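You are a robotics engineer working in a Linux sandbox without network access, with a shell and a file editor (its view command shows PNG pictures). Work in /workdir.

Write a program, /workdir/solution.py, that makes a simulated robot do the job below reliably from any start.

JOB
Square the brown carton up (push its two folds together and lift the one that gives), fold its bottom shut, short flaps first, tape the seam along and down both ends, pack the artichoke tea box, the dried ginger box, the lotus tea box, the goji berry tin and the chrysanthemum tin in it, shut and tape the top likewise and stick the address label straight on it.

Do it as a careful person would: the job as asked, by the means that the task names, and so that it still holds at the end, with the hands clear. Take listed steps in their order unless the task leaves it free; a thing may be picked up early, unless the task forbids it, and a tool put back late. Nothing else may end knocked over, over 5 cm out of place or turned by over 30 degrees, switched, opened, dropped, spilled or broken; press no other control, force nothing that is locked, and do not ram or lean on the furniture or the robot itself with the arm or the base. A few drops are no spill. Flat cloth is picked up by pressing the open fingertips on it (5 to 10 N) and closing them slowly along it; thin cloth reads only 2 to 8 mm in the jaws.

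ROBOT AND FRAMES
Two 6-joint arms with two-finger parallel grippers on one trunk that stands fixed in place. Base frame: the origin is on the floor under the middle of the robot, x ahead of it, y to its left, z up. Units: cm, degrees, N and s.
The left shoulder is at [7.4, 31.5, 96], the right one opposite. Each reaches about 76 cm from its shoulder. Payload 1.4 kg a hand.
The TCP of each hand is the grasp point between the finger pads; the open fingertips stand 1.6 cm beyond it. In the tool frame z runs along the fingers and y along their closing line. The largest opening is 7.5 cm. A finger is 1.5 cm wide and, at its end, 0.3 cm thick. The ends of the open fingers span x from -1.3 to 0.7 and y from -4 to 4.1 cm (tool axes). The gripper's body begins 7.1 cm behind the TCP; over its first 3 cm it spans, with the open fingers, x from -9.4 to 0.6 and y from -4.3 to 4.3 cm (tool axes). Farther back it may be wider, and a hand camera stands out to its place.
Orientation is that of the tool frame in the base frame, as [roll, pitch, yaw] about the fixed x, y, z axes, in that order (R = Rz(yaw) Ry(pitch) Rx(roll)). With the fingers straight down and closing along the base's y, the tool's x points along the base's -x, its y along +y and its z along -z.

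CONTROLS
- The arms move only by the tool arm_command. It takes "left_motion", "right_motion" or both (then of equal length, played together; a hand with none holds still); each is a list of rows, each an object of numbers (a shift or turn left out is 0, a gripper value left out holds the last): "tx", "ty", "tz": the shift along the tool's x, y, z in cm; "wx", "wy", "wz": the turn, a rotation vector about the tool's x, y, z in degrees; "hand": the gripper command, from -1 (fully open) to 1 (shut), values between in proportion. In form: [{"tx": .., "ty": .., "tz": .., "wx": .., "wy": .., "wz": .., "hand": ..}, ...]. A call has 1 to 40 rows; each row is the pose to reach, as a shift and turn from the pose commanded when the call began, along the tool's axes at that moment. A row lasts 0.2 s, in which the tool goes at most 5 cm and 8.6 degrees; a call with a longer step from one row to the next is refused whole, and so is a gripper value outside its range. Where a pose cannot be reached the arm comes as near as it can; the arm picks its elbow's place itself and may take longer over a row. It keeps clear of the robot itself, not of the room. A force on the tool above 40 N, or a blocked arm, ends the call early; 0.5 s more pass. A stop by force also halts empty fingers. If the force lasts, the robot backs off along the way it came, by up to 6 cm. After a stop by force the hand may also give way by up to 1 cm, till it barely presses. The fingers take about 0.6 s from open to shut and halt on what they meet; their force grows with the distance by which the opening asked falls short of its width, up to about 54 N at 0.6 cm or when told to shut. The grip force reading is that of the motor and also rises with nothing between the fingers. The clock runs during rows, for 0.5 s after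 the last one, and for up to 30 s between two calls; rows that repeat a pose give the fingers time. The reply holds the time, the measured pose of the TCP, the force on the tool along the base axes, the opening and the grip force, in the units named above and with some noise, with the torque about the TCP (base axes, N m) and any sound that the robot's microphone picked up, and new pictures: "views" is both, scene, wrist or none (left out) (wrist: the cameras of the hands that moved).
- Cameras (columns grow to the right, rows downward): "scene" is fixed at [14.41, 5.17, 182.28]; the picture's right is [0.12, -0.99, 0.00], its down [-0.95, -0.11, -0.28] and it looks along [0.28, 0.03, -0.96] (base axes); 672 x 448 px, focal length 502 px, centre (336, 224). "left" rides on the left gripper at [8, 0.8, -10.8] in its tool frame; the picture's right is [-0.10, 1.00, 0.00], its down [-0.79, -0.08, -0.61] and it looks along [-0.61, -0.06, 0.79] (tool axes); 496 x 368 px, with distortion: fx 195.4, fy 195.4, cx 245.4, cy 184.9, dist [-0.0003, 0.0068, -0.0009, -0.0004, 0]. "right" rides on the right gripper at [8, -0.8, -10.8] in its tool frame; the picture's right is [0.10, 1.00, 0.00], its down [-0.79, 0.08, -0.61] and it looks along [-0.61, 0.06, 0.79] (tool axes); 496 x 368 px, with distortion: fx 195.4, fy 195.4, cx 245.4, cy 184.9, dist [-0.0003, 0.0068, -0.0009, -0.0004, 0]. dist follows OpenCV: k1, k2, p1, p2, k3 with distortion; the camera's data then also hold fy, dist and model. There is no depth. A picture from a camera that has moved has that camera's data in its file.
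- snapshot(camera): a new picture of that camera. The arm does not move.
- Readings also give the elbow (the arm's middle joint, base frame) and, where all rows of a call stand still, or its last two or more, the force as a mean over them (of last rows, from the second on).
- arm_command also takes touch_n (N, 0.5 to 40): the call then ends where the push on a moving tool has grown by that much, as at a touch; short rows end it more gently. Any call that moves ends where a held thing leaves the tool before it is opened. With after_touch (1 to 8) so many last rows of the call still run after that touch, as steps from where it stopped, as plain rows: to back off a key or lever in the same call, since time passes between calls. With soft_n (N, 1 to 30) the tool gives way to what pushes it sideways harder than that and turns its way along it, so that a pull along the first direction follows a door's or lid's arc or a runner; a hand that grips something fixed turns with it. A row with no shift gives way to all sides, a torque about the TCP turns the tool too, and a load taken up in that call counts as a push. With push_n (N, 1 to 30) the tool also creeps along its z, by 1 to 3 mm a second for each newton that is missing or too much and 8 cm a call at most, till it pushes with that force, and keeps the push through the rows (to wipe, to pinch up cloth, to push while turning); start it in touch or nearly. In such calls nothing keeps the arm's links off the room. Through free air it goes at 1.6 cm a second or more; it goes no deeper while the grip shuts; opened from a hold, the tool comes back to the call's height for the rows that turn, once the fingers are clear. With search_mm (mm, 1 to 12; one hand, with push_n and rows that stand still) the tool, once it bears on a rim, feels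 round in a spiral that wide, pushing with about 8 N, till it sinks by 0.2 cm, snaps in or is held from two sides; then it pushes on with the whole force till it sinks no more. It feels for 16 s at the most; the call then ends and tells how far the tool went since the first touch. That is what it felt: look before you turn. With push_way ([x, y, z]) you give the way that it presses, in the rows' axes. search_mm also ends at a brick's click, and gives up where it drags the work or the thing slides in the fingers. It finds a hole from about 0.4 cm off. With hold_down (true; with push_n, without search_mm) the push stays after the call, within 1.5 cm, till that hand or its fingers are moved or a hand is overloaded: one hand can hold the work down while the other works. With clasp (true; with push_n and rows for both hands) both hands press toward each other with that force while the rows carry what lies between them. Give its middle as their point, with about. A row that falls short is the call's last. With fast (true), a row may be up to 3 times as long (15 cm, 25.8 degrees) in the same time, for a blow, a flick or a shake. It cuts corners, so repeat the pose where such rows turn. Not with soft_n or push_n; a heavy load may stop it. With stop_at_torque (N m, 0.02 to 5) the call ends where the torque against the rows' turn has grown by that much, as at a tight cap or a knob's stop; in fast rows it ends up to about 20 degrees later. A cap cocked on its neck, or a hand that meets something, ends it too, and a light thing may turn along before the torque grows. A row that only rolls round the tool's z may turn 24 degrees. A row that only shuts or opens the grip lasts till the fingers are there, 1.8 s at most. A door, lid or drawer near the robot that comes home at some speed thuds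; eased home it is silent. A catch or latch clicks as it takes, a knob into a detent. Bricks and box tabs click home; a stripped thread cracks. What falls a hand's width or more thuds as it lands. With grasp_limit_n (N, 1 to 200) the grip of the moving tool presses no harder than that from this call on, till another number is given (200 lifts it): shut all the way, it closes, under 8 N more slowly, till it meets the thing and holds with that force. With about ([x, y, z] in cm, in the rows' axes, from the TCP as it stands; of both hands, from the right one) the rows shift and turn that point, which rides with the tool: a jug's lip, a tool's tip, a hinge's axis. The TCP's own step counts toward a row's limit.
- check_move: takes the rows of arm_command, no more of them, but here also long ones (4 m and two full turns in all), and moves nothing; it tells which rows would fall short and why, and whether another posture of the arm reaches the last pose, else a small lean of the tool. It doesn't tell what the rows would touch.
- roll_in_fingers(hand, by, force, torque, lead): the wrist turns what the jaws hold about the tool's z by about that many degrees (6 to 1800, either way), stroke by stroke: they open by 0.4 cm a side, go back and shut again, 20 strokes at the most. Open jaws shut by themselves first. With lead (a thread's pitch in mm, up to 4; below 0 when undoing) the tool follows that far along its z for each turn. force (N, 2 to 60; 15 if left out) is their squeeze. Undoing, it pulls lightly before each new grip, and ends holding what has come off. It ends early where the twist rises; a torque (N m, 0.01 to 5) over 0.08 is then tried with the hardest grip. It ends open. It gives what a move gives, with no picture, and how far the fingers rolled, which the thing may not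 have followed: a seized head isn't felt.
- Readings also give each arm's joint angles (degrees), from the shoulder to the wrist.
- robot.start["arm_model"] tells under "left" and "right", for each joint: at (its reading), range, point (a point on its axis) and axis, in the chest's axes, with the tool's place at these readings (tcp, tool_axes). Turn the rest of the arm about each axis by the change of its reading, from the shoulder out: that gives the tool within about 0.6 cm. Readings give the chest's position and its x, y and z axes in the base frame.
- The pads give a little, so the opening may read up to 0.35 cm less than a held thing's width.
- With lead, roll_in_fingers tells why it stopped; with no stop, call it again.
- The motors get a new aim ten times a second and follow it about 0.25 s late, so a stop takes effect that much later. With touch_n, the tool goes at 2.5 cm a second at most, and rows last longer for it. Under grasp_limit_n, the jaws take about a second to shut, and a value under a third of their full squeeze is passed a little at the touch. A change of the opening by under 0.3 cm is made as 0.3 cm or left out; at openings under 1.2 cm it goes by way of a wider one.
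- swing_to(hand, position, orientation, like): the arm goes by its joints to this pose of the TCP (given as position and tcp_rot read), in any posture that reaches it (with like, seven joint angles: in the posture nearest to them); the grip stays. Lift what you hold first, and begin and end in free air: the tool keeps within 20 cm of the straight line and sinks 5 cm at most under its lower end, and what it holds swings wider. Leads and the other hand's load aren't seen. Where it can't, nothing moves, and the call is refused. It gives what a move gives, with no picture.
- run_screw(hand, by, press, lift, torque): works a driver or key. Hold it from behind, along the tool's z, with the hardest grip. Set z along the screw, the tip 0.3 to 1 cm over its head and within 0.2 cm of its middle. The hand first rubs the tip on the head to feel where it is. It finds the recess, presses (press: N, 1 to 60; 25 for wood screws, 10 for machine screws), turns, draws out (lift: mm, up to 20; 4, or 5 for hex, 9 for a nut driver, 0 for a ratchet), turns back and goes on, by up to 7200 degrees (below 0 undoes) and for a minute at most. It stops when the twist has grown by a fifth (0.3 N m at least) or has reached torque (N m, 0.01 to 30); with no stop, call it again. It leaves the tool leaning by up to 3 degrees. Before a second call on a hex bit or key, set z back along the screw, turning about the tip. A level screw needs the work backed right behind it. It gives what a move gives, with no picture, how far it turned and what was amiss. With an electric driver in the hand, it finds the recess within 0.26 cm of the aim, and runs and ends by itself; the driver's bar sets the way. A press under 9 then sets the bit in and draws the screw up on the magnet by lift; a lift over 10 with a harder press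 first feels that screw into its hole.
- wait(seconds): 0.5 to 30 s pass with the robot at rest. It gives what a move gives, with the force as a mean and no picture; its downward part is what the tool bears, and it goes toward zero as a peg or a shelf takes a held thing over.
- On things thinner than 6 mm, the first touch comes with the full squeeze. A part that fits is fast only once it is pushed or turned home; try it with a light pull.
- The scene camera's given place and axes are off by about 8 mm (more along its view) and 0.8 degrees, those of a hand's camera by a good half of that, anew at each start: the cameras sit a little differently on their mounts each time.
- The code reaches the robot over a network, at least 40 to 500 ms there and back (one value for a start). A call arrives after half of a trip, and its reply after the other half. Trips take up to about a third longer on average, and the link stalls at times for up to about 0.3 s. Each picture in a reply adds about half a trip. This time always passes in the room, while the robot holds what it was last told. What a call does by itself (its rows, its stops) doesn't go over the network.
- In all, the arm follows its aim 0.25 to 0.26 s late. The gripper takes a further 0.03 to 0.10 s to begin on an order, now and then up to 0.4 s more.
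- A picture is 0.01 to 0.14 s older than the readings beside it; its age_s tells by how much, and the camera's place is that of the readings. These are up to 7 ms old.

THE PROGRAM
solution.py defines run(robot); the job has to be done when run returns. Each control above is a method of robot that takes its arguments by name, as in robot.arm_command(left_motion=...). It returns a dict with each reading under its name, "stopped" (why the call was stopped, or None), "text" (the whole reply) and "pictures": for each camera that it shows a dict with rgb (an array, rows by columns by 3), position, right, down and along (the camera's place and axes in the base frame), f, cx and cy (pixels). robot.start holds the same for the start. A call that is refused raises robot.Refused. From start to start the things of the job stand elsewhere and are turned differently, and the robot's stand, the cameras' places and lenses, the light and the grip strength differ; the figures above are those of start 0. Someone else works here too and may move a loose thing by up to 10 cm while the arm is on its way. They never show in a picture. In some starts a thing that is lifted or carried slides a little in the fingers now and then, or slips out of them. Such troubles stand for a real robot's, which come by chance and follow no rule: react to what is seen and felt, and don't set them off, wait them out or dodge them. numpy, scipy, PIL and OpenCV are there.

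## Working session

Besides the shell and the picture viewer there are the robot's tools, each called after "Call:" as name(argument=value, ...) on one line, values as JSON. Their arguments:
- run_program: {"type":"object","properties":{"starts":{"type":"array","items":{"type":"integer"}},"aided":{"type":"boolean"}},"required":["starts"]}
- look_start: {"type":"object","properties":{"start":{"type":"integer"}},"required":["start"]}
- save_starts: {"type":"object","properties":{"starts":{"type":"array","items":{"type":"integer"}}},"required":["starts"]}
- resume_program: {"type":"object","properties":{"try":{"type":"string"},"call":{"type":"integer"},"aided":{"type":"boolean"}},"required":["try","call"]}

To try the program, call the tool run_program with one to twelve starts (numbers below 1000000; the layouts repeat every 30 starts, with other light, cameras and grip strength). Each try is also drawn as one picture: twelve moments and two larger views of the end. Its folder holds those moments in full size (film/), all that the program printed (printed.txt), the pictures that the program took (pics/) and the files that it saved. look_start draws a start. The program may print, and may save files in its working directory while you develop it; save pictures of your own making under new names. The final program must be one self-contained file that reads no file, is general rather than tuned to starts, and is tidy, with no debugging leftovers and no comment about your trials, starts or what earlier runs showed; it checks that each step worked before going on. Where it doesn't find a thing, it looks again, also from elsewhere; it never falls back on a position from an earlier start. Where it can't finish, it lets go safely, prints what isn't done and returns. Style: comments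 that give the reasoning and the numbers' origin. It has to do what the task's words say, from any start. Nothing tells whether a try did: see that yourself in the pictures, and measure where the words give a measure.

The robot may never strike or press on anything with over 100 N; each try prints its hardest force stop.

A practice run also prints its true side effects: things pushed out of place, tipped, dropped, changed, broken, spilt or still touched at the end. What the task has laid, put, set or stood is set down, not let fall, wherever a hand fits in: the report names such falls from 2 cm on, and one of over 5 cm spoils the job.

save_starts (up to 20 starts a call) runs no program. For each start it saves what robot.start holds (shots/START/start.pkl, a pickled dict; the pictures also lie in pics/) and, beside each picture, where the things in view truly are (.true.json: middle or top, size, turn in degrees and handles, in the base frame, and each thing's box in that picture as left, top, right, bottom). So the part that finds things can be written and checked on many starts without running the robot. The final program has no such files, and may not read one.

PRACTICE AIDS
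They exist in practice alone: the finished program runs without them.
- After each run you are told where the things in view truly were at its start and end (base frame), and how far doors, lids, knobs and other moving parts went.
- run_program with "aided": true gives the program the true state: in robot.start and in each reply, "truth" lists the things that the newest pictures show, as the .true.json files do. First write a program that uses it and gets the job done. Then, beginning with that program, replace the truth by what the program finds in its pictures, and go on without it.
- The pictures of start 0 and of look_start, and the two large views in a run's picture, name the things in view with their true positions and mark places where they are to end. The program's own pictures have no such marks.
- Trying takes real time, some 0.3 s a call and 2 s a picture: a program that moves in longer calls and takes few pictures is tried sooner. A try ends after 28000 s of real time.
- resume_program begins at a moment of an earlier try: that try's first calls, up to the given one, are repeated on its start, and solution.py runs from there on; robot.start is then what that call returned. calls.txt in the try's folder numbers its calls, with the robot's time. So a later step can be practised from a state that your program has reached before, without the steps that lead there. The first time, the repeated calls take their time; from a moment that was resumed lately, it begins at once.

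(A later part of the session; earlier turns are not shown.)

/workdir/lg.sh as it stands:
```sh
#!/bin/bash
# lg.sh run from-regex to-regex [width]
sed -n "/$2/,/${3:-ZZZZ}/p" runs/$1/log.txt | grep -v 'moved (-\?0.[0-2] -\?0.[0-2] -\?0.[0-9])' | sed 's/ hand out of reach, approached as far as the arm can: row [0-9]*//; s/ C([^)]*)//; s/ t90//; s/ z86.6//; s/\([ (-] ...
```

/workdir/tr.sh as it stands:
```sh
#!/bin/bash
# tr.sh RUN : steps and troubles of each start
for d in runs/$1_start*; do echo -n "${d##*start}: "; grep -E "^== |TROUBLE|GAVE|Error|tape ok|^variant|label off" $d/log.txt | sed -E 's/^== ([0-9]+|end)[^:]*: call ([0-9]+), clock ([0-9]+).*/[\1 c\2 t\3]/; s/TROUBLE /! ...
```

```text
truly, at the start (base frame, cm): brown carton middle [31.1, 0.5, 74.2], turned -84.0 degrees; artichoke tea box middle [55.0, 31.5, 76.8], turned -90.0 degrees; brown carton inside top [26.6, 0.0, 81.8], turned -84.0 degrees; dried ginger box middle [47.6, 31.5, 76.8], turned -90.0 degrees; lotus tea box middle [40.2, 31.5, 76.8], turned -90.0 degrees; goji berry tin middle [52.8, 20.7, 76.8], turned -90.0 degrees; chrysanthemum tin middle [42.8, 20.7, 76.8], turned -90.0 degrees; address label middle [41.8, -35.3, 81.5], turned -66.0 degrees; brown carton front bottom flap middle [22.2, -0.5, 74.2], turned to 0.0 degrees (shut 90.0, open 0.0); brown carton left wall middle [30.7, 4.0, 74.8], turned to 2.0 degrees (shut 90.0, open 0.0); brown carton left bottom flap middle [22.3, 3.1, 74.8], turned to 0.0 degrees (shut 90.0, open 0.0); brown carton back wall middle [32.6, -14.4, 75.1], turned to 178.0 degrees (shut 90.0, open 0.0); brown carton back bottom flap middle [23.8, -15.4, 75.1], turned to 0.0 degrees (shut 90.0, open 0.0); brown carton front top flap middle [39.9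, 1.4, 74.2], turned to 0.0 degrees (shut 90.0, open 0.0); brown carton left top flap middle [39.2, 4.9, 74.8], turned to 0.0 degrees (shut 90.0, open 0.0); brown carton back top flap middle [41.5, -13.5, 75.1], turned to 0.0 degrees (shut 90.0, open 0.0)
truly, at the end (base frame, cm): brown carton middle [46.1, -0.8, 79.2], turned -120.0 degrees; address label middle [41.8, -35.3, 81.5], turned -66.0 degrees; herb order board middle [47.8, 27.1, 74.4], turned -92.0 degrees; brown carton left wall middle [45.2, 13.0, 79.2], turned to 92.4 degrees (shut 90.0, open 0.0); orange baby t-shirt middle [70.0, 33.7, 77.2], its own corners (two of the hem, then the upper outer ends) [[64.8, 30.3, 74.2], [68.5, 32.3, 74.2], [78.1, 28.7, 74.6], [66.3, 42.8, 74.1]], the middle of its top edge [78.0, 38.5, 74.7], 25% lying open; brown carton left top flap middle [43.1, 9.8, 83.9], turned to 90.0 degrees (shut 90.0, open 0.0); brown carton front top flap middle [42.8, 1.1, 84.3], turned to 90.3 degrees (shut 90.0, open 0.0); brown carton back top flap middle [36.4, 5.5, 84.3], turned to 90.3 degrees (shut 90.0, open 0.0); red tape gun middle [28.3, 29.3, 76.9], turned -87.0 degrees; label feeder middle [44.2, -34.3, 77.7], turned -66.0 degrees; brown carton back wall middle [33.1, 7.4, 79.2], turned to 87.6 degrees (shut 90.0, open 0.0); water cooler cool paddle middle [54.4, 59.5, 80.1], turned to -0.0 degrees (shut 0.0, open 22.0); carton leaflet middle [66.5, -7.2, 87.3], turned -85.0 degrees; brown carton right top flap middle [36.0, -3.2, 83.9], turned to 90.0 degrees (shut 90.0, open 0.0); brown carton right wall middle [34.0, -6.4, 79.2], turned to 92.4 degrees (shut 90.0, open 0.0)
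truly, parts that move: brown carton front bottom flap turns from 90 (shut) to 0 (open) degrees: 0 at the start, -1.5 to 90.3 on the way, 90 at the end; brown carton left wall turns from 90 (shut) to 0 (open) degrees: 2 at the start, 2 to 135 on the way, 92.4 at the end; brown carton left bottom flap turns from 90 (shut) to 0 (open) degrees: 0 at the start, -0.1 to 128 on the way, 89.7 at the end; brown carton back wall turns from 90 (shut) to 0 (open) degrees: 178 at the start, 45 to 178 on the way, 87.6 at the end; brown carton back bottom flap turns from 90 (shut) to 0 (open) degrees: 0 at the start, -21.1 to 90.3 on the way, 90.2 at the end; brown carton front top flap turns from 90 (shut) to 0 (open) degrees: 0 at the start, -20.6 to 90.3 on the way, 90.3 at the end; brown carton left top flap turns from 90 (shut) to 0 (open) degrees: 0 at the start, -3.7 to 127 on the way, 90 at the end; brown carton back top flap turns from 90 (shut) to 0 (open) degrees: 0 at the start, -0.3 to 90.3 on the way, 90.3 at the end

start 11: the program ran to its end; ended at 902 s after 457 calls; force stops 0; side effects: none; picture: runs/034_start11/film.png
truly, at the start (base frame, cm): brown carton middle [44.3, 10.1, 74.2], turned -81.0 degrees; artichoke tea box middle [65.0, 41.5, 76.8], turned -90.0 degrees; brown carton inside top [39.9, 9.4, 81.8], turned -81.0 degrees; dried ginger box middle [57.6, 41.5, 76.8], turned -90.0 degrees; lotus tea box middle [50.2, 41.5, 76.8], turned -90.0 degrees; goji berry tin middle [62.8, 30.7, 76.8], turned -90.0 degrees; chrysanthemum tin middle [52.8, 30.7, 76.8], turned -90.0 degrees; address label middle [52.4, -26.5, 81.5], turned -69.0 degrees; brown carton back bottom flap middle [37.9, -6.1, 75.1], turned to 0.0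 degrees (shut 90.0, open 0.0); brown carton front bottom flap middle [35.5, 8.7, 74.2], turned to 0.0 degrees (shut 90.0, open 0.0); brown carton left bottom flap middle [35.4, 12.2, 74.8], turned to 0.0 degrees (shut 90.0, open 0.0); brown carton back wall middle [46.7, -4.7, 75.1], turned to 178.0 degrees (shut 90.0, open 0.0); brown carton left wall middle [43.8, 13.6, 74.8], turned to 2.0 degrees (shut 90.0, open 0.0); brown carton back top flap middle [55.5, -3.3, 75.1], turned to 0.0 degrees (shut 90.0, open 0.0); red tape gun middle [39.3, 39.0, 76.9], turned -90.0 degrees; brown carton front top flap middle [53.1, 11.5, 74.2], turned to 0.0 degrees (shut 90.0, open 0.0)
truly, at the end (base frame, cm): brown carton middle [49.9, 0.5, 79.2], turned -125.0 degrees; address label middle [52.4, -26.5, 81.5], turned -69.0 degrees; label feeder middle [54.8, -25.5, 77.7], turned -69.0 degrees; brown carton right wall middle [37.4, -4.1, 79.2], turned to 92.3 degrees (shut 90.0, open 0.0); red tape gun middle [39.4, 38.5, 76.9], turned -89.0 degrees; brown carton right top flap middle [39.7, -1.0, 83.9], turned to 90.0 degrees (shut 90.0, open 0.0); blue napkin middle [75.1, -32.8, 75.8], its own corners [[79.8, -32.8, 74.1], [79.7, -40.5, 76.3], [68.4, -26.6, 74.1], [77.3, -23.6, 74.1]], 19% lying open; brown carton front top flap middle [46.8, 2.7, 84.3], turned to 90.3 degrees (shut 90.0, open 0.0); brown carton front bottom flap middle [46.8, 2.7, 74.2], turned to 90.0 degrees (shut 90.0, open 0.0); brown carton back top flap middle [40.8, 7.6, 84.3], turned to 90.3 degrees (shut 90.0, open 0.0); brown carton back wall middle [37.6, 9.7, 79.2], turned to 87.7 degrees (shut 90.0, open 0.0); brown carton left top flap middle [47.8, 11.3, 83.9], turned to 90.0 degrees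 (shut 90.0, open 0.0); brown carton back bottom flap middle [40.8, 7.6, 74.2], turned to 90.0 degrees (shut 90.0, open 0.0); brown carton left wall middle [50.1, 14.3, 79.2], turned to 92.3 degrees (shut 90.0, open 0.0); herb order board middle [57.8, 36.5, 74.4], turned -90.0 degrees; brown carton left bottom flap middle [47.8, 11.3, 74.5], turned to 89.7 degrees (shut 90.0, open 0.0)
truly, parts that move: brown carton back bottom flap turns from 90 (shut) to 0 (open) degrees: 0 at the start, -20.7 to 90.3 on the way, 90 at the end; brown carton front bottom flap turns from 90 (shut) to 0 (open) degrees: 0 at the start, -2.2 to 90.3 on the way, 90 at the end; brown carton left bottom flap turns from 90 (shut) to 0 (open) degrees: 0 at the start, 0 to 137.3 on the way, 89.7 at the end; brown carton back wall turns from 90 (shut) to 0 (open) degrees: 178 at the start, 45 to 178 on the way, 87.7 at the end; brown carton left wall turns from 90 (shut) to 0 (open) degrees: 2 at the start, 2 to 109.8 on the way, 92.3 at the end; brown carton back top flap turns from 90 (shut) to 0 (open) degrees: 0 at the start, -0.9 to 90.3 on the way, 90.3 at the end; brown carton front top flap turns from 90 (shut) to 0 (open) degrees: 0 at the start, -16.5 to 90.3 on the way, 90.3 at the end; brown carton left top flap turns from 90 (shut) to 0 (open) degrees: 0 at the start, -3.2 to 128.1 on the way, 90 at the end

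start 13: the program ran to its end; ended at 904 s after 481 calls; force stops 0; side effects: hp label is still touched; picture: runs/034_start13/film.png
truly, at the start (base frame, cm): brown carton middle [31.6, 4.8, 74.2], turned -83.0 degrees; artichoke tea box middle [55.3, 35.0, 76.8], turned -91.0 degrees; brown carton inside top [27.2, 4.2, 81.8], turned -83.0 degrees; dried ginger box middle [47.9, 35.1, 76.8], turned -91.0 degrees; lotus tea box middle [40.5, 35.2, 76.8], turned -91.0 degrees; goji berry tin middle [52.9, 24.3, 76.8], turned -91.0 degrees; chrysanthemum tin middle [42.9, 24.4, 76.8], turned -91.0 degrees; address label middle [45.8, -30.6, 81.5], turned -83.0 degrees; brown carton front bottom flap middle [22.8, 3.7, 74.2], turned to 0.0 degrees (shut 90.0, open 0.0); brown carton left bottom flap middle [22.7, 7.2, 74.8], turned to 0.0 degrees (shut 90.0, open 0.0); brown carton back bottom flap middle [24.7, -11.2, 75.1], turned to 0.0 degrees (shut 90.0, open 0.0); brown carton left wall middle [31.2, 8.3, 74.8], turned to 2.0 degrees (shut 90.0, open 0.0); brown carton back wall middle [33.5, -10.1, 75.1], turned to 178.0 degrees (shut 90.0, open 0.0); brown carton front top flap middle [40.4, 5.9, 74.2], turned to 0.0 degrees (shut 90.0, open 0.0); brown carton left top flap middle [39.6, 9.4, 74.8], turned to 0.0 degrees (shut 90.0, open 0.0); brown carton back top flap middle [42.3, -8.9, 75.1], turned to 0.0 degrees (shut 90.0, open 0.0)
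truly, at the end (base frame, cm): brown carton middle [46.2, 1.0, 79.2], turned -118.0 degrees; address label middle [42.5, 3.7, 84.5], turned -29.0 degrees; brown carton front top flap middle [42.8, 2.8, 84.3], turned to 90.3 degrees (shut 90.0, open 0.0); brown carton left top flap middle [42.9, 11.5, 83.9], turned to 90.0 degrees (shut 90.0, open 0.0); brown carton back top flap middle [36.3, 7.0, 84.3], turned to 90.2 degrees (shut 90.0, open 0.0); brown carton right top flap middle [36.2, -1.7, 83.9], turned to 90.0 degrees (shut 90.0, open 0.0); brown carton left wall middle [44.8, 14.8, 79.2], turned to 92.4 degrees (shut 90.0, open 0.0); brown carton back wall middle [32.9, 8.8, 79.2], turned to 87.6 degrees (shut 90.0, open 0.0); brown carton right wall middle [34.2, -4.9, 79.2], turned to 92.4 degrees (shut 90.0, open 0.0); brown carton right bottom flap middle [36.2, -1.7, 74.5], turned to 89.7 degrees (shut 90.0, open 0.0); carton leaflet middle [67.8, -2.5, 87.3], turned -90.0 degrees; herb order board middle [48.0, 30.1, 74.4], turned -91.0 degrees; label feeder middle [48.4, -30.3, 77.7], turned -83.0 degrees; red tape gun middle [30.0, 34.7, 76.9], turned -89.0 degrees; orange baby t-shirt middle [70.0, 38.7, 77.2], its own corners (two of the hem, then the upper outer ends) [[64.8, 35.3, 74.2], [68.5, 37.3, 74.2], [78.1, 33.7, 74.6], [66.3, 47.8, 74.1]], the middle of its top edge [78.0, 43.5, 74.7], 25% lying open; blue napkin middle [65.1, -37.8, 75.8], its own corners [[69.7, -37.8, 74.1], [69.7, -45.5, 76.3], [58.4, -31.6, 74.1], [67.3, -28.6, 74.1]], 19% lying open
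truly, parts that move: brown carton front bottom flap turns from 90 (shut) to 0 (open) degrees: 0 at the start, -2.2 to 90.3 on the way, 90 at the end; brown carton left bottom flap turns from 90 (shut) to 0 (open) degrees: 0 at the start, 0 to 126.2 on the way, 89.7 at the end; brown carton back bottom flap turns from 90 (shut) to 0 (open) degrees: 0 at the start, -21.3 to 90.3 on the way, 90 at the end; brown carton left wall turns from 90 (shut) to 0 (open) degrees: 2 at the start, 2 to 118.3 on the way, 92.4 at the end; brown carton back wall turns from 90 (shut) to 0 (open) degrees: 178 at the start, 45 to 178 on the way, 87.6 at the end; brown carton front top flap turns from 90 (shut) to 0 (open) degrees: 0 at the start, -19.2 to 90.3 on the way, 90.3 at the end; brown carton left top flap turns from 90 (shut) to 0 (open) degrees: 0 at the start, -3.5 to 126.5 on the way, 90 at the end; brown carton back top flap turns from 90 (shut) to 0 (open) degrees: 0 at the start, -1.1 to 90.3 on the way, 90.2 at the end

start 17: the program ran to its end; ended at 903 s after 463 calls; force stops 0; side effects: none; picture: runs/034_start17/film.png
truly, at the start (base frame, cm): brown carton middle [41.7, -3.0, 74.2], turned -88.0 degrees; artichoke tea box middle [60.0, 26.5, 76.8], turned -90.0 degrees; brown carton inside top [37.3, -3.2, 81.8], turned -88.0 degrees; dried ginger box middle [52.6, 26.5, 76.8], turned -90.0 degrees; lotus tea box middle [45.2, 26.5, 76.8], turned -90.0 degrees; goji berry tin middle [57.8, 15.7, 76.8], turned -90.0 degrees; chrysanthemum tin middle [47.8, 15.7, 76.8], turned -90.0 degrees; address label middle [45.3, -36.8, 81.5], turned -85.0 degrees; label feeder middle [47.9, -36.6, 77.7], turned -85.0 degrees; brown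 carton right bottom flap middle [34.0, -21.9, 74.4], turned to -0.0 degrees (shut 90.0, open 0.0); brown carton back bottom flap middle [33.5, -18.4, 75.1], turned to 0.0 degrees (shut 90.0, open 0.0); brown carton right wall middle [42.5, -21.6, 74.4], turned to 2.0 degrees (shut 90.0, open 0.0); water cooler cool paddle middle [59.3, 54.5, 80.1], turned to -0.0 degrees (shut 0.0, open 22.0); water cooler cold paddle middle [59.3, 65.5, 80.1], turned to -0.0 degrees (shut 0.0, open 22.0); brown carton back wall middle [42.3, -18.0, 75.1], turned to 178.0 degrees (shut 90.0, open 0.0); red tape gun middle [34.3, 25.3, 76.9], turned -90.0 degrees
truly, at the end (base frame, cm): brown carton middle [47.7, -6.1, 79.2], turned -124.0 degrees; address label middle [44.1, -3.2, 84.5], turned -33.0 degrees; brown carton front top flap middle [44.6, -4.0, 84.3], turned to 90.3 degrees (shut 90.0, open 0.0); brown carton right top flap middle [37.6, -7.8, 83.9], turned to 90.0 degrees (shut 90.0, open 0.0); brown carton back top flap middle [38.5, 0.8, 84.3], turned to 90.2 degrees (shut 90.0, open 0.0); brown carton right wall middle [35.3, -10.9, 79.2], turned to 92.4 degrees (shut 90.0, open 0.0); brown carton left top flap middle [45.5, 4.6, 83.9], turned to 90.0 degrees (shut 90.0, open 0.0); brown carton back wall middle [35.3, 2.9, 79.2], turned to 87.6 degrees (shut 90.0, open 0.0); brown carton left wall middle [47.7, 7.7, 79.2], turned to 92.4 degrees (shut 90.0, open 0.0); carton leaflet middle [71.3, -14.0, 87.3], turned -87.0 degrees; label feeder middle [47.9, -36.6, 77.7], turned -85.0 degrees; red tape gun middle [35.2, 25.7, 76.9], turned -90.0 degrees; herb order board middle [52.9, 21.8, 74.4], turned -91.0 degrees
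truly, parts that move: brown carton right bottom flap turns from 90 (shut) to 0 (open) degrees: -0 at the start, -0 to 126 on the way, 89.7 at the end; brown carton back bottom flap turns from 90 (shut) to 0 (open) degrees: 0 at the start, -20.9 to 90.2 on the way, 90 at the end; brown carton right wall turns from 90 (shut) to 0 (open) degrees: 2 at the start, 2 to 135 on the way, 92.4 at the end; water cooler cool paddle turns from 0 (shut) to 22 (open) degrees: -0 at the start, -0 to -0 on the way, -0 at the end; water cooler cold paddle turns from 0 (shut) to 22 (open) degrees: -0 at the start, -0 to -0 on the way, -0 at the end; brown carton back wall turns from 90 (shut) to 0 (open) degrees: 178 at the start, 45 to 178 on the way, 87.6 at the end; brown carton back top flap turns from 90 (shut) to 0 (open) degrees: 0 at the start, -0.3 to 90.3 on the way, 90.2 at the end; brown carton left wall turns from 90 (shut) to 0 (open) degrees: 2 at the start, 2 to 125.1 on the way, 92.4 at the end

start 18: the program ran to its end; ended at 458 s after 233 calls; force stops 0; side effects: hp gun is still touched; picture: runs/034_start18/film.png
truly, at the start (base frame, cm): brown carton middle [48.4, -0.9, 74.2], turned -85.0 degrees; artichoke tea box middle [70.0, 31.5, 76.8], turned -90.0 degrees; brown carton inside top [44.0, -1.3, 81.8], turned -85.0 degrees; dried ginger box middle [62.6, 31.5, 76.8], turned -90.0 degrees; lotus tea box middle [55.2, 31.5, 76.8], turned -90.0 degrees; goji berry tin middle [67.8, 20.7, 76.8], turned -90.0 degrees; chrysanthemum tin middle [57.8, 20.7, 76.8], turned -90.0 degrees; address label middle [56.6, -35.2, 81.5], turned -116.0 degrees; brown carton right bottom flap middle [41.6, -20.1, 74.4], turned to -0.0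 degrees (shut 90.0, open 0.0); brown carton back bottom flap middle [40.9, -16.6, 75.1], turned to 0.0 degrees (shut 90.0, open 0.0); label feeder middle [58.9, -36.3, 77.7], turned -116.0 degrees; red tape gun middle [44.3, 29.0, 76.9], turned -90.0 degrees; brown carton back wall middle [49.8, -15.9, 75.1], turned to 178.0 degrees (shut 90.0, open 0.0); water cooler cool paddle middle [69.4, 59.5, 80.1], turned to -0.0 degrees (shut 0.0, open 22.0)
truly, at the end (base frame, cm): brown carton middle [54.4, 0.9, 86.6], turned -173.0 degrees; artichoke tea box middle [70.0, 31.5, 76.8], turned -90.0 degrees; dried ginger box middle [62.6, 31.5, 76.8], turned -90.0 degrees; lotus tea box middle [55.2, 31.5, 76.8], turned -90.0 degrees; goji berry tin middle [67.8, 20.7, 76.8], turned -90.0 degrees; chrysanthemum tin middle [57.8, 20.7, 76.8], turned -90.0 degrees; address label middle [56.6, -35.2, 81.5], turned -116.0 degrees; brown carton right bottom flap middle [47.7, -7.8, 91.3], turned to 90.0 degrees (shut 90.0, open 0.0); red tape gun middle [43.3, 4.6, 106.7], turned 122.0 degrees; brown carton back bottom flap middle [55.1, -10.7, 91.7], turned to 90.3 degrees (shut 90.0, open 0.0); brown carton right wall middle [43.9, -8.1, 86.6], turned to 87.4 degrees (shut 90.0, open 0.0); brown carton front bottom flap middle [54.8, -2.9, 91.7], turned to 90.2 degrees (shut 90.0, open 0.0); brown carton back wall middle [55.5, -14.5, 86.6], turned to 92.6 degrees (shut 90.0, open 0.0); brown carton left bottom flap middle [62.3, -5.8, 91.3], turned to 90.0 degrees (shut 90.0, open 0.0); brown carton right top flap middle [43.9, -8.1, 78.2], turned to -0.0 degrees (shut 90.0, open 0.0); brown carton front top flap middle [54.4, 0.8, 77.8], turned to 0.4 degrees (shut 90.0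, open 0.0)
truly, parts that move: brown carton right bottom flap turns from 90 (shut) to 0 (open) degrees: -0 at the start, -0.4 to 135.1 on the way, 90 at the end; brown carton back bottom flap turns from 90 (shut) to 0 (open) degrees: 0 at the start, -21 to 90.3 on the way, 90.3 at the end; brown carton back wall turns from 90 (shut) to 0 (open) degrees: 178 at the start, 45 to 178 on the way, 92.6 at the end; water cooler cool paddle turns from 0 (shut) to 22 (open) degrees: -0 at the start, -0 to -0 on the way, -0 at the end; brown carton left wall turns from 90 (shut) to 0 (open) degrees: 2 at the start, 2 to 97.4 on the way, 87.4 at the end; brown carton back top flap turns from 90 (shut) to 0 (open) degrees: 0 at the start, 0 to 3.6 on the way, 1.2 at the end; brown carton left top flap turns from 90 (shut) to 0 (open) degrees: 0 at the start, 0 to 1.1 on the way, 1.1 at the end; brown carton left bottom flap turns from 90 (shut) to 0 (open) degrees: 0 at the start, 0 to 127.5 on the way, 90 at the end

start 21: the program ran to its end; ended at 907 s after 491 calls; force stops 0; side effects: none; picture: runs/034_start21/film.png
truly, at the start (base frame, cm): brown carton middle [36.4, 4.1, 74.2], turned -84.0 degrees; artichoke tea box middle [55.0, 36.5, 76.8], turned -90.0 degrees; brown carton inside top [32.0, 3.7, 81.8], turned -84.0 degrees; dried ginger box middle [47.6, 36.5, 76.8], turned -90.0 degrees; lotus tea box middle [40.2, 36.5, 76.8], turned -90.0 degrees; goji berry tin middle [52.8, 25.7, 76.8], turned -90.0 degrees; chrysanthemum tin middle [42.8, 25.7, 76.8], turned -90.0 degrees; address label middle [44.5, -27.7, 81.5], turned -93.0 degrees; brown carton front bottom flap middle [27.6, 3.2, 74.2], turned to 0.0 degrees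 (shut 90.0, open 0.0); brown carton left bottom flap middle [27.6, 6.8, 74.8], turned to 0.0 degrees (shut 90.0, open 0.0); brown carton back bottom flap middle [29.1, -11.7, 75.1], turned to 0.0 degrees (shut 90.0, open 0.0); brown carton left wall middle [36.1, 7.6, 74.8], turned to 2.0 degrees (shut 90.0, open 0.0); brown carton back wall middle [37.9, -10.8, 75.1], turned to 178.0 degrees (shut 90.0, open 0.0); brown carton left top flap middle [44.5, 8.4, 74.8], turned to 0.0 degrees (shut 90.0, open 0.0); brown carton front top flap middle [45.3, 5.0, 74.2], turned to 0.0 degrees (shut 90.0, open 0.0); brown carton back top flap middle [46.7, -9.9, 75.1], turned to 0.0 degrees (shut 90.0, open 0.0)
truly, at the end (base frame, cm): brown carton middle [47.4, 3.5, 79.2], turned -120.0 degrees; address label middle [44.6, 6.4, 84.5], turned -31.0 degrees; brown carton front top flap middle [44.1, 5.4, 84.3], turned to 90.3 degrees (shut 90.0, open 0.0); brown carton right top flap middle [37.4, 1.1, 83.9], turned to 90.0 degrees (shut 90.0, open 0.0); brown carton back top flap middle [37.7, 9.7, 84.3], turned to 90.2 degrees (shut 90.0, open 0.0); brown carton left top flap middle [44.4, 14.0, 83.9], turned to 90.0 degrees (shut 90.0, open 0.0); brown carton right wall middle [35.4, -2.2, 79.2], turned to 92.4 degrees (shut 90.0, open 0.0); brown carton back wall middle [34.4, 11.6, 79.2], turned to 87.6 degrees (shut 90.0, open 0.0); brown carton left wall middle [46.5, 17.3, 79.2], turned to 92.4 degrees (shut 90.0, open 0.0); carton leaflet middle [66.2, -5.4, 87.3], turned -86.0 degrees; herb order board middle [47.8, 31.7, 74.4], turned -91.0 degrees; red tape gun middle [29.5, 34.1, 76.9], turned -90.0 degrees; label feeder middle [47.1, -27.8, 77.7], turned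 -93.0 degrees; orange baby t-shirt middle [70.0, 38.7, 77.2], its own corners (two of the hem, then the upper outer ends) [[64.8, 35.3, 74.2], [68.5, 37.3, 74.2], [78.1, 33.7, 74.6], [66.3, 47.8, 74.1]], the middle of its top edge [78.0, 43.5, 74.7], 25% lying open
truly, parts that move: brown carton front bottom flap turns from 90 (shut) to 0 (open) degrees: 0 at the start, -0.4 to 90.3 on the way, 90 at the end; brown carton left bottom flap turns from 90 (shut) to 0 (open) degrees: 0 at the start, 0 to 125.8 on the way, 89.7 at the end; brown carton back bottom flap turns from 90 (shut) to 0 (open) degrees: 0 at the start, -20.5 to 90.3 on the way, 90 at the end; brown carton left wall turns from 90 (shut) to 0 (open) degrees: 2 at the start, 2 to 93.9 on the way, 92.4 at the end; brown carton back wall turns from 90 (shut) to 0 (open) degrees: 178 at the start, 45 to 178 on the way, 87.6 at the end; brown carton left top flap turns from 90 (shut) to 0 (open) degrees: 0 at the start, -3 to 126.3 on the way, 90 at the end; brown carton front top flap turns from 90 (shut) to 0 (open) degrees: 0 at the start, -16.9 to 90.3 on the way, 90.3 at the end; brown carton back top flap turns from 90 (shut) to 0 (open) degrees: 0 at the start, -0.9 to 90.3 on the way, 90.2 at the end

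start 22: the program ran to its end; ended at 904 s after 430 calls; force stops 0; side effects: none; picture: runs/034_start22/film.png
truly, at the start (base frame, cm): brown carton middle [41.8, 11.0, 74.2], turned -90.0 degrees; artichoke tea box middle [60.0, 41.5, 76.8], turned -90.0 degrees; brown carton inside top [37.3, 11.0, 81.8], turned -90.0 degrees; dried ginger box middle [52.6, 41.5, 76.8], turned -90.0 degrees; lotus tea box middle [45.2, 41.5, 76.8], turned -90.0 degrees; goji berry tin middle [57.8, 30.7, 76.8], turned -90.0 degrees; chrysanthemum tin middle [47.8, 30.7, 76.8], turned -90.0 degrees; address label middle [52.7, -21.5, 81.5], turned -90.0 degrees; red tape gun middle [34.3, 39.0, 76.9], turned -90.0 degrees; label feeder middle [55.3, -21.5, 77.7], turned -90.0 degrees; brown carton right bottom flap middle [33.3, -7.5, 74.4], turned to -0.0 degrees (shut 90.0, open 0.0); brown carton left bottom flap middle [33.3, 14.5, 74.8], turned to 0.0 degrees (shut 90.0, open 0.0); herb order board middle [52.8, 36.5, 74.4], turned -90.0 degrees; brown carton right wall middle [41.8, -7.5, 74.4], turned to 2.0 degrees (shut 90.0, open 0.0); brown carton back bottom flap middle [32.9, -4.0, 75.1], turned to 0.0 degrees (shut 90.0, open 0.0); brown carton left wall middle [41.8, 14.5, 74.8], turned to 2.0 degrees (shut 90.0, open 0.0)
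truly, at the end (base frame, cm): brown carton middle [48.0, -2.9, 79.2], turned -122.0 degrees; address label middle [52.7, -21.5, 81.5], turned -90.0 degrees; label feeder middle [55.3, -21.5, 77.7], turned -90.0 degrees; brown carton right wall middle [35.7, -8.1, 79.2], turned to 92.4 degrees (shut 90.0, open 0.0); brown carton right top flap middle [37.9, -4.9, 83.9], turned to 90.0 degrees (shut 90.0, open 0.0); brown carton front top flap middle [44.7, -0.9, 84.3], turned to 90.3 degrees (shut 90.0, open 0.0); brown carton back top flap middle [38.5, 3.7, 84.3], turned to 90.2 degrees (shut 90.0, open 0.0); red tape gun middle [34.6, 39.1, 76.9], turned -89.0 degrees; brown carton back bottom flap middle [38.5, 3.7, 74.2], turned to 90.0 degrees (shut 90.0, open 0.0); brown carton back wall middle [35.2, 5.7, 79.2], turned to 87.6 degrees (shut 90.0, open 0.0); brown carton left top flap middle [45.3, 7.8, 83.9], turned to 90.0 degrees (shut 90.0, open 0.0); blue napkin middle [70.1, -32.8, 75.8], its own corners [[74.8, -32.8, 74.1], [74.7, -40.5, 76.3], [63.4, -26.6, 74.1], [72.3, -23.6, 74.1]], 19% lying open; brown carton left bottom flap middle [45.3, 7.8, 74.5], turned to 89.7 degrees (shut 90.0, open 0.0); brown carton left wall middle [47.5, 10.9, 79.2], turned to 92.4 degrees (shut 90.0, open 0.0); carton leaflet middle [72.8, 2.5, 87.3], turned -90.0 degrees; herb order board middle [52.8, 36.5, 74.4], turned -90.0 degrees
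truly, parts that move: brown carton right bottom flap turns from 90 (shut) to 0 (open) degrees: -0 at the start, -0.1 to 133.7 on the way, 89.7 at the end; brown carton left bottom flap turns from 90 (shut) to 0 (open) degrees: 0 at the start, 0 to 137.2 on the way, 89.7 at the end; brown carton right wall turns from 90 (shut) to 0 (open) degrees: 2 at the start, 2 to 135 on the way, 92.4 at the end; brown carton back bottom flap turns from 90 (shut) to 0 (open) degrees: 0 at the start, -20.4 to 90.3 on the way, 90 at the end; brown carton left wall turns from 90 (shut) to 0 (open) degrees: 2 at the start, 2 to 125.7 on the way, 92.4 at the end; brown carton front bottom flap turns from 90 (shut) to 0 (open) degrees: 0 at the start, -3.6 to 90.3 on the way, 90 at the end; brown carton left top flap turns from 90 (shut) to 0 (open) degrees: 0 at the start, -3.3 to 126.7 on the way, 90 at the end; brown carton back wall turns from 90 (shut) to 0 (open) degrees: 178 at the start, 45 to 178 on the way, 87.6 at the end

start 23: the program ran to its end; ended at 902 s after 450 calls; force stops 0; side effects: none; picture: runs/034_start23/film.png
truly, at the start (base frame, cm): brown carton middle [41.0, -0.1, 74.2], turned -75.0 degrees; artichoke tea box middle [60.0, 30.3, 76.8], turned -90.0 degrees; brown carton inside top [36.7, -1.3, 81.8], turned -75.0 degrees; dried ginger box middle [52.6, 30.4, 76.8], turned -90.0 degrees; lotus tea box middle [45.2, 30.4, 76.8], turned -90.0 degrees; goji berry tin middle [57.8, 19.6, 76.8], turned -90.0 degrees; chrysanthemum tin middle [47.8, 19.6, 76.8], turned -90.0 degrees; address label middle [51.3, -31.3, 81.5], turned -85.0 degrees; brown carton right bottom flap middle [37.6, -20.2, 74.4], turned to -0.0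 degrees (shut 90.0, open 0.0); label feeder middle [53.9, -31.1, 77.7], turned -85.0 degrees; brown carton back bottom flap middle [36.3, -16.9, 75.1], turned to 0.0 degrees (shut 90.0, open 0.0); water cooler cool paddle middle [59.4, 59.5, 80.1], turned to -0.0 degrees (shut 0.0, open 22.0); brown carton back wall middle [44.9, -14.6, 75.1], turned to 178.0 degrees (shut 90.0, open 0.0); water cooler cold paddle middle [59.4, 70.5, 80.1], turned to -0.0 degrees (shut 0.0, open 22.0); red tape gun middle [34.3, 29.0, 76.9], turned -90.0 degrees; brown carton back top flap middle [53.5, -12.2, 75.1], turned to 0.0 degrees (shut 90.0, open 0.0)
truly, at the end (base frame, cm): brown carton middle [49.0, -1.8, 79.3], turned -122.0 degrees; address label middle [51.3, -31.3, 81.5], turned -85.0 degrees; label feeder middle [53.9, -31.1, 77.7], turned -85.0 degrees; brown carton right wall middle [36.8, -7.1, 79.2], turned to 92.0 degrees (shut 90.0, open 0.0); brown carton right top flap middle [38.9, -4.0, 84.0], turned to 90.0 degrees (shut 90.0, open 0.0); red tape gun middle [34.3, 29.2, 76.9], turned -89.0 degrees; blue napkin middle [70.1, -42.8, 75.8], its own corners [[74.7, -42.8, 74.1], [74.7, -50.5, 76.3], [63.4, -36.6, 74.1], [72.3, -33.6, 74.1]], 19% lying open; brown carton front top flap middle [45.7, 0.1, 84.4], turned to 90.3 degrees (shut 90.0, open 0.0); brown carton front bottom flap middle [45.8, 0.2, 74.3], turned to 90.0 degrees (shut 90.0, open 0.0); brown carton back top flap middle [39.5, 4.6, 84.4], turned to 90.3 degrees (shut 90.0, open 0.0); carton leaflet middle [73.1, -11.1, 87.3], turned -89.0 degrees; brown carton back bottom flap middle [39.5, 4.7, 74.3], turned to 89.9 degrees (shut 90.0, open 0.0); brown carton back wall middle [36.2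, 6.7, 79.4], turned to 88.0 degrees (shut 90.0, open 0.0); brown carton left top flap middle [46.3, 8.7, 84.1], turned to 90.0 degrees (shut 90.0, open 0.0); brown carton left wall middle [48.5, 12.0, 79.5], turned to 92.0 degrees (shut 90.0, open 0.0); herb order board middle [53.0, 25.7, 74.4], turned -91.0 degrees
truly, parts that move: brown carton right bottom flap turns from 90 (shut) to 0 (open) degrees: -0 at the start, -0 to 134.3 on the way, 89.7 at the end; brown carton back bottom flap turns from 90 (shut) to 0 (open) degrees: 0 at the start, -21.6 to 90.3 on the way, 89.9 at the end; water cooler cool paddle turns from 0 (shut) to 22 (open) degrees: -0 at the start, -0 to -0 on the way, -0 at the end; brown carton back wall turns from 90 (shut) to 0 (open) degrees: 178 at the start, 45 to 178 on the way, 88 at the end; water cooler cold paddle turns from 0 (shut) to 22 (open) degrees: -0 at the start, -0 to -0 on the way, -0 at the end; brown carton back top flap turns from 90 (shut) to 0 (open) degrees: 0 at the start, -1.1 to 90.3 on the way, 90.3 at the end; brown carton front bottom flap turns from 90 (shut) to 0 (open) degrees: 0 at the start, -0.4 to 90.3 on the way, 90 at the end; brown carton left wall turns from 90 (shut) to 0 (open) degrees: 2 at the start, 2 to 121.1 on the way, 92 at the end

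start 24: the program ran to its end; ended at 900 s after 451 calls; force stops 0; side effects: hp label is still touched; picture: runs/034_start24/film.png
truly, at the start (base frame, cm): artichoke tea box middle [64.9, 40.9, 76.8], turned -90.0 degrees; brown carton inside top [36.6, 0.9, 81.8], turned -94.0 degrees; dried ginger box middle [57.5, 40.9, 76.8], turned -90.0 degrees; lotus tea box middle [50.1, 40.9, 76.8], turned -90.0 degrees; goji berry tin middle [62.7, 30.1, 76.8], turned -90.0 degrees; chrysanthemum tin middle [52.7, 30.1, 76.8], turned -90.0 degrees; address label middle [54.9, -32.1, 81.5], turned -94.0 degrees; brown carton right bottom flap middle [31.3, -17.3, 74.4], turned to -0.0 degrees (shut 90.0, open 0.0); brown carton right wall middle [39.8, -17.8, 74.4], turned to 2.0 degrees (shut 90.0, open 0.0); brown carton back bottom flap middle [31.2, -13.7, 75.1], turned to 0.0 degrees (shut 90.0, open 0.0); brown carton back wall middle [40.0, -14.3, 75.1], turned to 178.0 degrees (shut 90.0, open 0.0); label feeder middle [57.5, -32.2, 77.7], turned -94.0 degrees; brown carton back top flap middle [48.9, -14.9, 75.1], turned to 0.0 degrees (shut 90.0, open 0.0); red tape gun middle [39.3, 29.0, 76.9], turned -90.0 degrees; water cooler cool paddle middle [64.4, 59.5, 80.1], turned to -0.0 degrees (shut 0.0, open 22.0); water cooler cold paddle middle [64.4, 70.5, 80.1], turned to -0.0 degrees (shut 0.0, open 22.0)
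truly, at the end (base frame, cm): brown carton middle [49.4, -4.0, 79.2], turned -125.0 degrees; address label middle [45.9, -1.1, 84.6], turned -34.0 degrees; brown carton front top flap middle [46.3, -1.8, 84.3], turned to 90.3 degrees (shut 90.0, open 0.0); brown carton left top flap middle [47.3, 6.7, 83.9], turned to 90.0 degrees (shut 90.0, open 0.0); brown carton back top flap middle [40.2, 3.0, 84.3], turned to 90.3 degrees (shut 90.0, open 0.0); brown carton right top flap middle [39.1, -5.6, 83.9], turned to 90.0 degrees (shut 90.0, open 0.0); brown carton left wall middle [49.6, 9.8, 79.2], turned to 91.7 degrees (shut 90.0, open 0.0); brown carton back wall middle [37.0, 5.1, 79.2], turned to 88.3 degrees (shut 90.0, open 0.0); brown carton right wall middle [36.8, -8.6, 79.2], turned to 91.7 degrees (shut 90.0, open 0.0); red tape gun middle [39.8, 28.9, 76.9], turned -89.0 degrees; carton leaflet middle [77.2, 0.7, 87.3], turned -89.0 degrees; label feeder middle [57.5, -32.3, 77.7], turned -93.0 degrees; herb order board middle [57.7, 35.9, 74.4], turned -90.0 degrees
truly, parts that move: brown carton right bottom flap turns from 90 (shut) to 0 (open) degrees: -0 at the start, -0 to 134.4 on the way, 89.7 at the end; brown carton right wall turns from 90 (shut) to 0 (open) degrees: 2 at the start, 2 to 135 on the way, 91.7 at the end; brown carton back bottom flap turns from 90 (shut) to 0 (open) degrees: 0 at the start, -21.4 to 90.3 on the way, 90 at the end; brown carton back wall turns from 90 (shut) to 0 (open) degrees: 178 at the start, 45 to 178 on the way, 88.3 at the end; brown carton back top flap turns from 90 (shut) to 0 (open) degrees: 0 at the start, -0.6 to 90.3 on the way, 90.3 at the end; water cooler cool paddle turns from 0 (shut) to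 22 (open) degrees: -0 at the start, -0 to -0 on the way, -0 at the end; water cooler cold paddle turns from 0 (shut) to 22 (open) degrees: -0 at the start, -0 to -0 on the way, -0 at the end; brown carton left bottom flap turns from 90 (shut) to 0 (open) degrees: 0 at the start, 0 to 128.3 on the way, 89.7 at the end
```

```bash
cd /workdir; ./tr.sh 034 | sed "s/'//g; s/LEAN: /L/g; s/, PUSH: /p/g; s/, WIDE_: /w/g; s/, tilt: True/T/g; s/, A: / A/g; s/, P: /P/g; s/ c[0-9]* t/@/g"; for d in runs/034_start*; do echo "${d##*start} $(grep -E '  tail|^tape [0-9?]' $d/log.txt | sed 's/  tail //; s/^tape \([^ ]*\).*/S \1 |/' | tr '\n' ' ')"; done
```

```text
11: WAYS=({L86p6w2 A8P5.5}, {L86p8T A8P4.5}) [2@76] [3@104] [4@219] {L86p6w2 A8P5.5} tape ok False [5@344] [6@372] [7@400] [8@440] [9@482] [10@530] !goji berry tin is not between fingers [11@615] [12@661] [13@773] {L86p8T A8P4.5} tape ok True [14@895]     if r.get(clock, 0) > globals().get(LIMIT, 1500): raise RuntimeError(out of time) RuntimeError: out of time 
13: WAYS=({L86p10 A2P5.5}, {L76p8 A8P6.5}) [2@112] [3@139] [4@250] {L86p10 A2P5.5} tape ok True [5@374] [6@401] [7@429] [8@470] [9@508] [10@556] [11@592] [12@636] [13@746] {L76p8 A8P6.5} tape ok True [14@868]     if r.get(clock, 0) > globals().get(LIMIT, 1500): raise RuntimeError(out of time) RuntimeError: out of time 
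17: WAYS=({L86p8 A8P4.5}, {L76p8w2T A8P5.5}) [2@76] [3@104] [4@214] {L86p8 A8P4.5} tape ok True [5@341] [6@367] [7@396] [8@435] [9@474] [10@511] [11@549] [12@594] [13@704] {L76p8w2T A8P5.5} tape ok True [14@828] [15@868]     if r.get(clock, 0) > globals().get(LIMIT, 1500): raise RuntimeError(out of time) RuntimeError: out of time 
18: WAYS=({L86p8T A8P6.5}, {L86p6w2 A2P5.5}) [2@77] [3@104] [4@217] {L86p8T A8P6.5} !roller has left its way {L86p8T A8P6.5} !roller has left its way {L86p8T A8P6.5} !an arm cannot get where it has to go GAVE UP an arm cannot get where it has to go clock 457 
2: WAYS=({L86p8 A8P5.5}, {L76p8w2T A8P4.5}) [2@79] [3@107] [4@225] {L86p8 A8P5.5} tape ok True [5@355] [6@382] [7@411] !dried ginger box has slipped out [8@482] [9@522] [10@562] !chrysanthemum tin is not between fingers !an arm cannot get where it has to go !chrysanthemum tin does not stay in place GAVE UP chrysanthemum tin does not stay in place clock 728 
21: WAYS=({L76p8 A8P5.5}, {L86p10 A8P4.5}) [2@109] [3@136] [4@244] {L76p8 A8P5.5} tape ok False [5@366] [6@391] [7@418] [8@457] [9@496] [10@533] [11@570] [12@609] [13@716] {L86p10 A8P4.5} tape ok True [14@839] [15@878]     if r.get(clock, 0) > globals().get(LIMIT, 1500): raise RuntimeError(out of time) RuntimeError: out of time 
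22: WAYS=({L76p8w2T A2P5.5}, {L86p8 A8P6.5}) [2@79] [3@109] [4@230] {L76p8w2T A2P5.5} tape ok False [5@365] [6@394] [7@424] [8@468] [9@509] [10@558] [11@602] [12@646] [13@766] {L86p8 A8P6.5} tape ok True [14@897]     if r.get(clock, 0) > globals().get(LIMIT, 1500): raise RuntimeError(out of time) RuntimeError: out of time 
23: WAYS=({L86p6w2 A8P4.5}, {L86p8T A8P5.5}) [2@109] [3@138] [4@255] {L86p6w2 A8P4.5} tape ok True [5@385] [6@413] [7@442] [8@484] [9@525] [10@566] [11@606] [12@652] [13@767] {L86p8T A8P5.5} tape ok True [14@895]     if r.get(clock, 0) > globals().get(LIMIT, 1500): raise RuntimeError(out of time) RuntimeError: out of time 
24: WAYS=({L86p10 A8P6.5}, {L76p8 A2P5.5}) [2@76] [3@104] [4@218] {L86p10 A8P6.5} tape ok False [5@345] [6@373] [7@401] [8@442] [9@484] [10@533] [11@574] [12@620] [13@732] {L76p8 A2P5.5} tape ok True [14@857]     if r.get(clock, 0) > globals().get(LIMIT, 1500): raise RuntimeError(out of time) RuntimeError: out of time 
3: WAYS=({L86p8T A2P5.5}, {L86p6w2 A8P6.5}) [2@68] [3@93] [4@192] {L86p8T A2P5.5} tape ok True [5@308] [6@332] [7@358] [8@394] [9@428] [10@473] [11@507] !artichoke tea box has slipped out [12@581] [13@678] {L86p6w2 A8P6.5} tape ok True [14@790] [15@826] label off 0.4 crooked 2.6 True [end@860] 
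6: WAYS=({L76p8 A8P4.5}, {L86p10 A8P5.5}) [2@88] [3@117] !a short flap has not folded !carton has moved !carton has moved GAVE UP carton has moved clock 247 
7: WAYS=({L76p8w2T A8P6.5}, {L86p8 A2P5.5}) [2@120] [3@150] [4@267] {L76p8w2T A8P6.5} tape ok True [5@398] [6@425] [7@455] [8@498] [9@540] [10@581] [11@624] [12@668] [13@786] {L86p8 A2P5.5}     if r.get(clock, 0) > globals().get(LIMIT, 1500): raise RuntimeError(out of time) RuntimeError: out of time 
11 right 999999999990000 left 211111223342000 S 9999999999999999999999 | right 999999999999999 left 599999999999999 S 9999999999999999999999 | 
13 right 999999999996000 left 999999999999000 S 9999999999999999999999 | right 999999999999999 left 999999999999999 S 9999999999999999999999 | 
17 right 999999999990000 left 999999999995000 S 9999999999999999999999 | right 999999999999999 left 999999999999999 S 9999999999999999999999 | 
18 
2 right 999999999990000 left 999999999998000 S 9999999999999999999999 | 
21 right 999999999990000 left 999900000000000 S 8999878877788889888888 | right 999999999999999 left 999999999999900 S 8888888787788888887787 | 
22 right 999999999990000 left 000000000100000 S 9999999999099999999990 | right 999999999999999 left 888989999999600 S 9999999999899999999999 | 
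23 right 999999999990000 left 999999999996000 S 8888888888799999988888 | right 999999999999999 left 999999999999999 S 8888999999888899999999 | 
24 right 999999999990000 left 100000012221000 S 9998888988888888888888 | right 999999999999999 left 989999999999999 S 9999999999899989999999 | 
3 right 999999999990000 left 999999999998000 S 9999999999999999999999 | right 999999999999999 left 999999999999999 S 9999999999999999999999 | 
6 
7 right 999999999990000 left 999999999999000 S 9999999899899999999998 | right 999999999999999 
```

View /workdir/runs/034_start3/film.png

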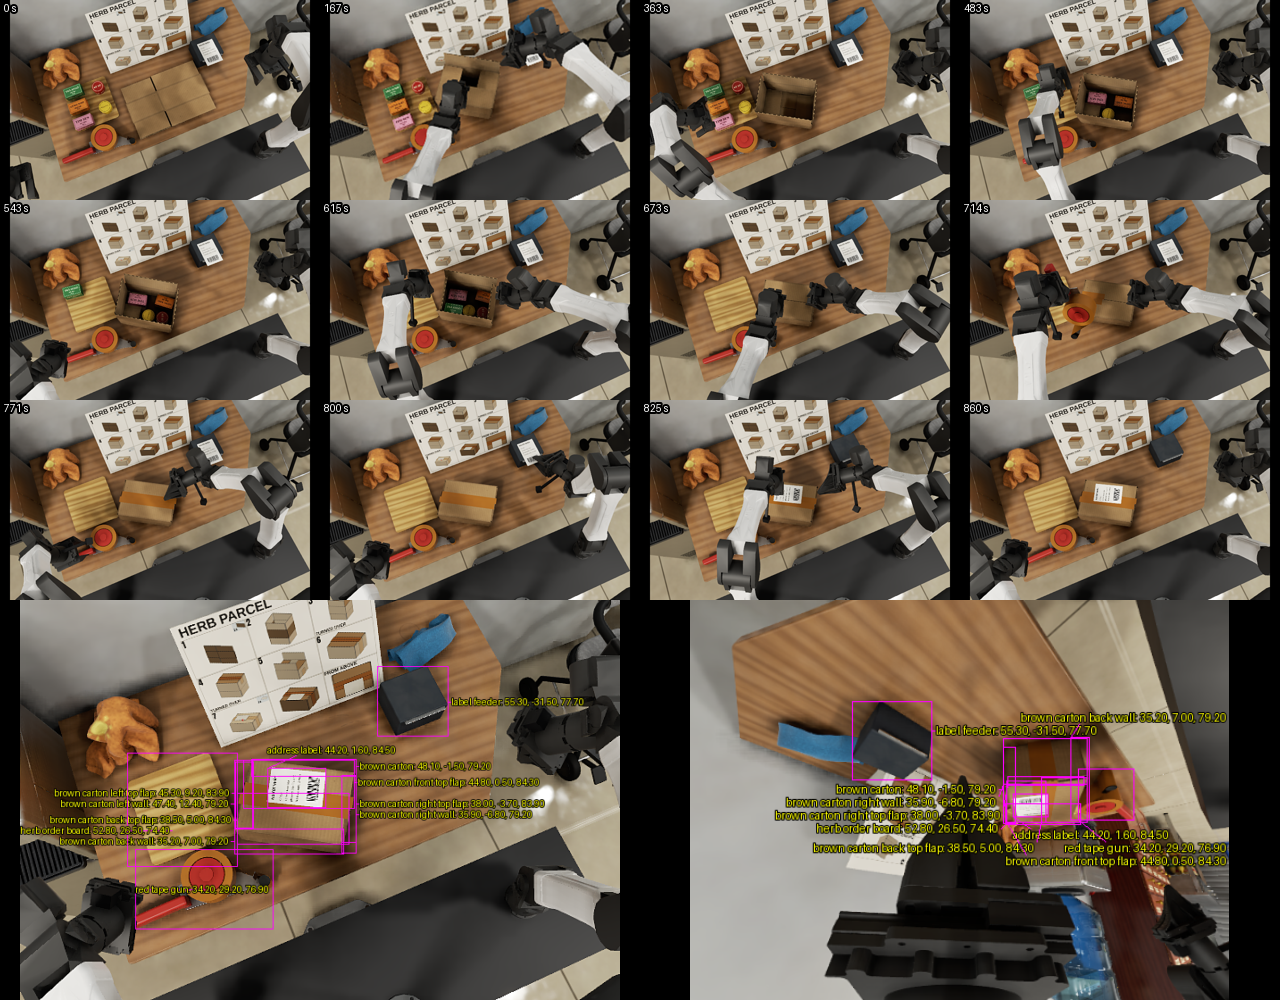

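```bash
cd /workdir && for s in 11 21 22 24 13 3; do echo "-- $s"; ./lg.sh 034_start$s '^== 4' '^== 5' 150 | grep -E "ran |>>|see carton|slid" | tail -9 | grep -v "^.. see tape g"; done
```

```text
-- 11
147  see tape g q0.69/84  slid(.1 0 .3 .1 .2 .4)
   >> 149  heard: rip, rip, rip
150 ran right |l(0 -.1 .1) |r(.1 -.1 -.1) D(-.4 1.3 2.4)  (0 -10.0 1.5)
   >> 152  heard: rip, rip, rip, rip
152 ran top |l(-.1 .1 .3) |r(.1 .1 -.1) D(-.3 1.4 2.4)  (.2 8.7 1.3)
   >> 154  heard: rip, rip, snap
155 ran left |l(.2 0 .7) |r(.1 .0 0) D(-.4 1.3 2.4)  (-15.8 10.8 6.5)
167  see carton q0.78/320 0/4 (44.6 -.5 -41.1) sh88 f[90,90,90,90] D(-.3 1.3 1.1) 
171  see carton q0.77/348 0/4 (44.6 -.5 -41.1) sh88 f[90,90,90,90] D(-.3 1.3 1.1) 
-- 21
   >> 177  heard: rip, rip, rip
178 ran right |l(0 -.2 .1) w2.19 |r(.0 .2 .1) D(-.3 -.1 .8)  (.0 -10.1 1.5)
   >> 180  heard: rip, rip, rip, rip
180 ran top |l(-.1 .3 .1) w2.19 |r(0 .1 .1) D(-.3 -.1 .8)  (.1 8.8 1.1)
   >> 182  heard: rip
   >> 183  heard: snap
183 ran left |l(.1 -.1 .7) w2.19 |r(.2 .0 .0) D(-.3 -.3 .8)  (-15.6 10.7 6.8)
195  see carton q0.73/375 0/4 (42.7 1.5 -26.9) sh87 f[90,90,90,90] D(-.4 -.2 -.1) 
199  see carton q0.76/357 0/4 (42.7 1.5 -27.1) sh88 f[90,90,90,90] D(-.5 -.2 .1) 
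-- 22
   >> 149  heard: rip
149 ran right |l(0 0 .1) w2.20 |r(.3 0 .1) D(-.4 -.2 -1.2)  (-.1 -9.9 1.5)
   >> 151  heard: rip, rip, rip, rip
151 ran top |l(.0 .3 .1) |r(.1 .1 .1) D(-.4 -.2 -1.2)  (.2 8.9 1.1)
   >> 153  heard: snap, rip
   >> 154  heard: snap
154 ran left |l(.2 .2 .2) |r(.2 .1 .1) D(-.6 -.4 -.2)  (-15.8 10.9 6.0)
166  see carton q0.74/372 1/4 (44.5 -.7 -40.6) sh88 f[90,90,90,90] D(-.6 -.2 -.4) 
170  see carton q0.74/398 1/4 (44.5 -.6 -40.8) sh88 f[90,90,90,90] D(-.6 -.2 -.2) 
-- 24
   >> 149  heard: rip
149 ran right |l(.1 -.1 -.1) |r(.3 -.1 .0) D(0 .7 1.2)  (.0 -10.1 1.3)
   >> 151  heard: rip, rip, rip, rip
151 ran top |l(-.1 .3 .2) |r(.1 .0 .0) D(.0 .8 1.2)  (.2 8.8 1.0)
   >> 153  heard: rip, rip
   >> 154  heard: snap
154 ran left |l(0 .1 .7) |r(.1 .1 .0) D(-.1 .5 3.2)  (-15.9 11.0 6.5)
166  see carton q0.69/321 0/4 (44.7 -.2 -40.6) sh88 f[90,90,90,90] D(0 .8 .6) 
170  see carton q0.71/342 0/4 (44.9 0 -40.5) sh88 f[90,90,90,90] D(-.1 .6 .5) 
-- 13
   >> 178  heard: rip
178 ran right |l(.0 0 -.1) |r(.0 0 .1) D(-.1 .2 1.6)  (.0 -9.9 1.4)
   >> 180  heard: rip, rip, rip, rip
180 ran top |l(0 .2 .3) |r(0 .0 .1) D(-.1 .2 1.6)  (.3 8.8 1.1)
   >> 182  heard: rip, rip
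   >> 183  heard: snap
183 ran left |l(.2 .0 .7) |r(.0 .0 .1) D(-.2 -.2 2.6)  (-15.9 10.9 6.5)
195  see carton q0.77/305 1/4 (43.0 1.6 -29.4) sh88 f[90,90,90,90] D(0 -.1 .4) 
199  see carton q0.79/338 0/4 (43.0 1.6 -29.9) sh88 f[90,90,90,90] D(0 .0 .9) 
-- 3
   >> 148  heard: rip
148 ran right |l(0 -.2 .3) |r(.2 0 .0) D(.4 .5 .2)  (.1 -10.2 1.8)
   >> 150  heard: rip, rip, rip, rip
150 ran top |l(.0 .1 .1) |r(.2 .0 .1) D(.4 .5 .2)  (.2 8.5 1.4)
   >> 152  heard: rip, rip
   >> 153  heard: snap
153 ran left |l(.0 .1 .6) |r(.1 .0 .0) D(.2 .2 2.2)  (-15.7 10.9 6.4)
165  see carton q0.77/337 0/4 (43.8 1.0 -31.3) sh88 f[90,90,90,90] D(.4 .5 .3) 
169  see carton q0.73/329 0/4 (43.8 1.0 -31.4) sh88 f[90,90,90,90] D(.4 .5 .4) 
```

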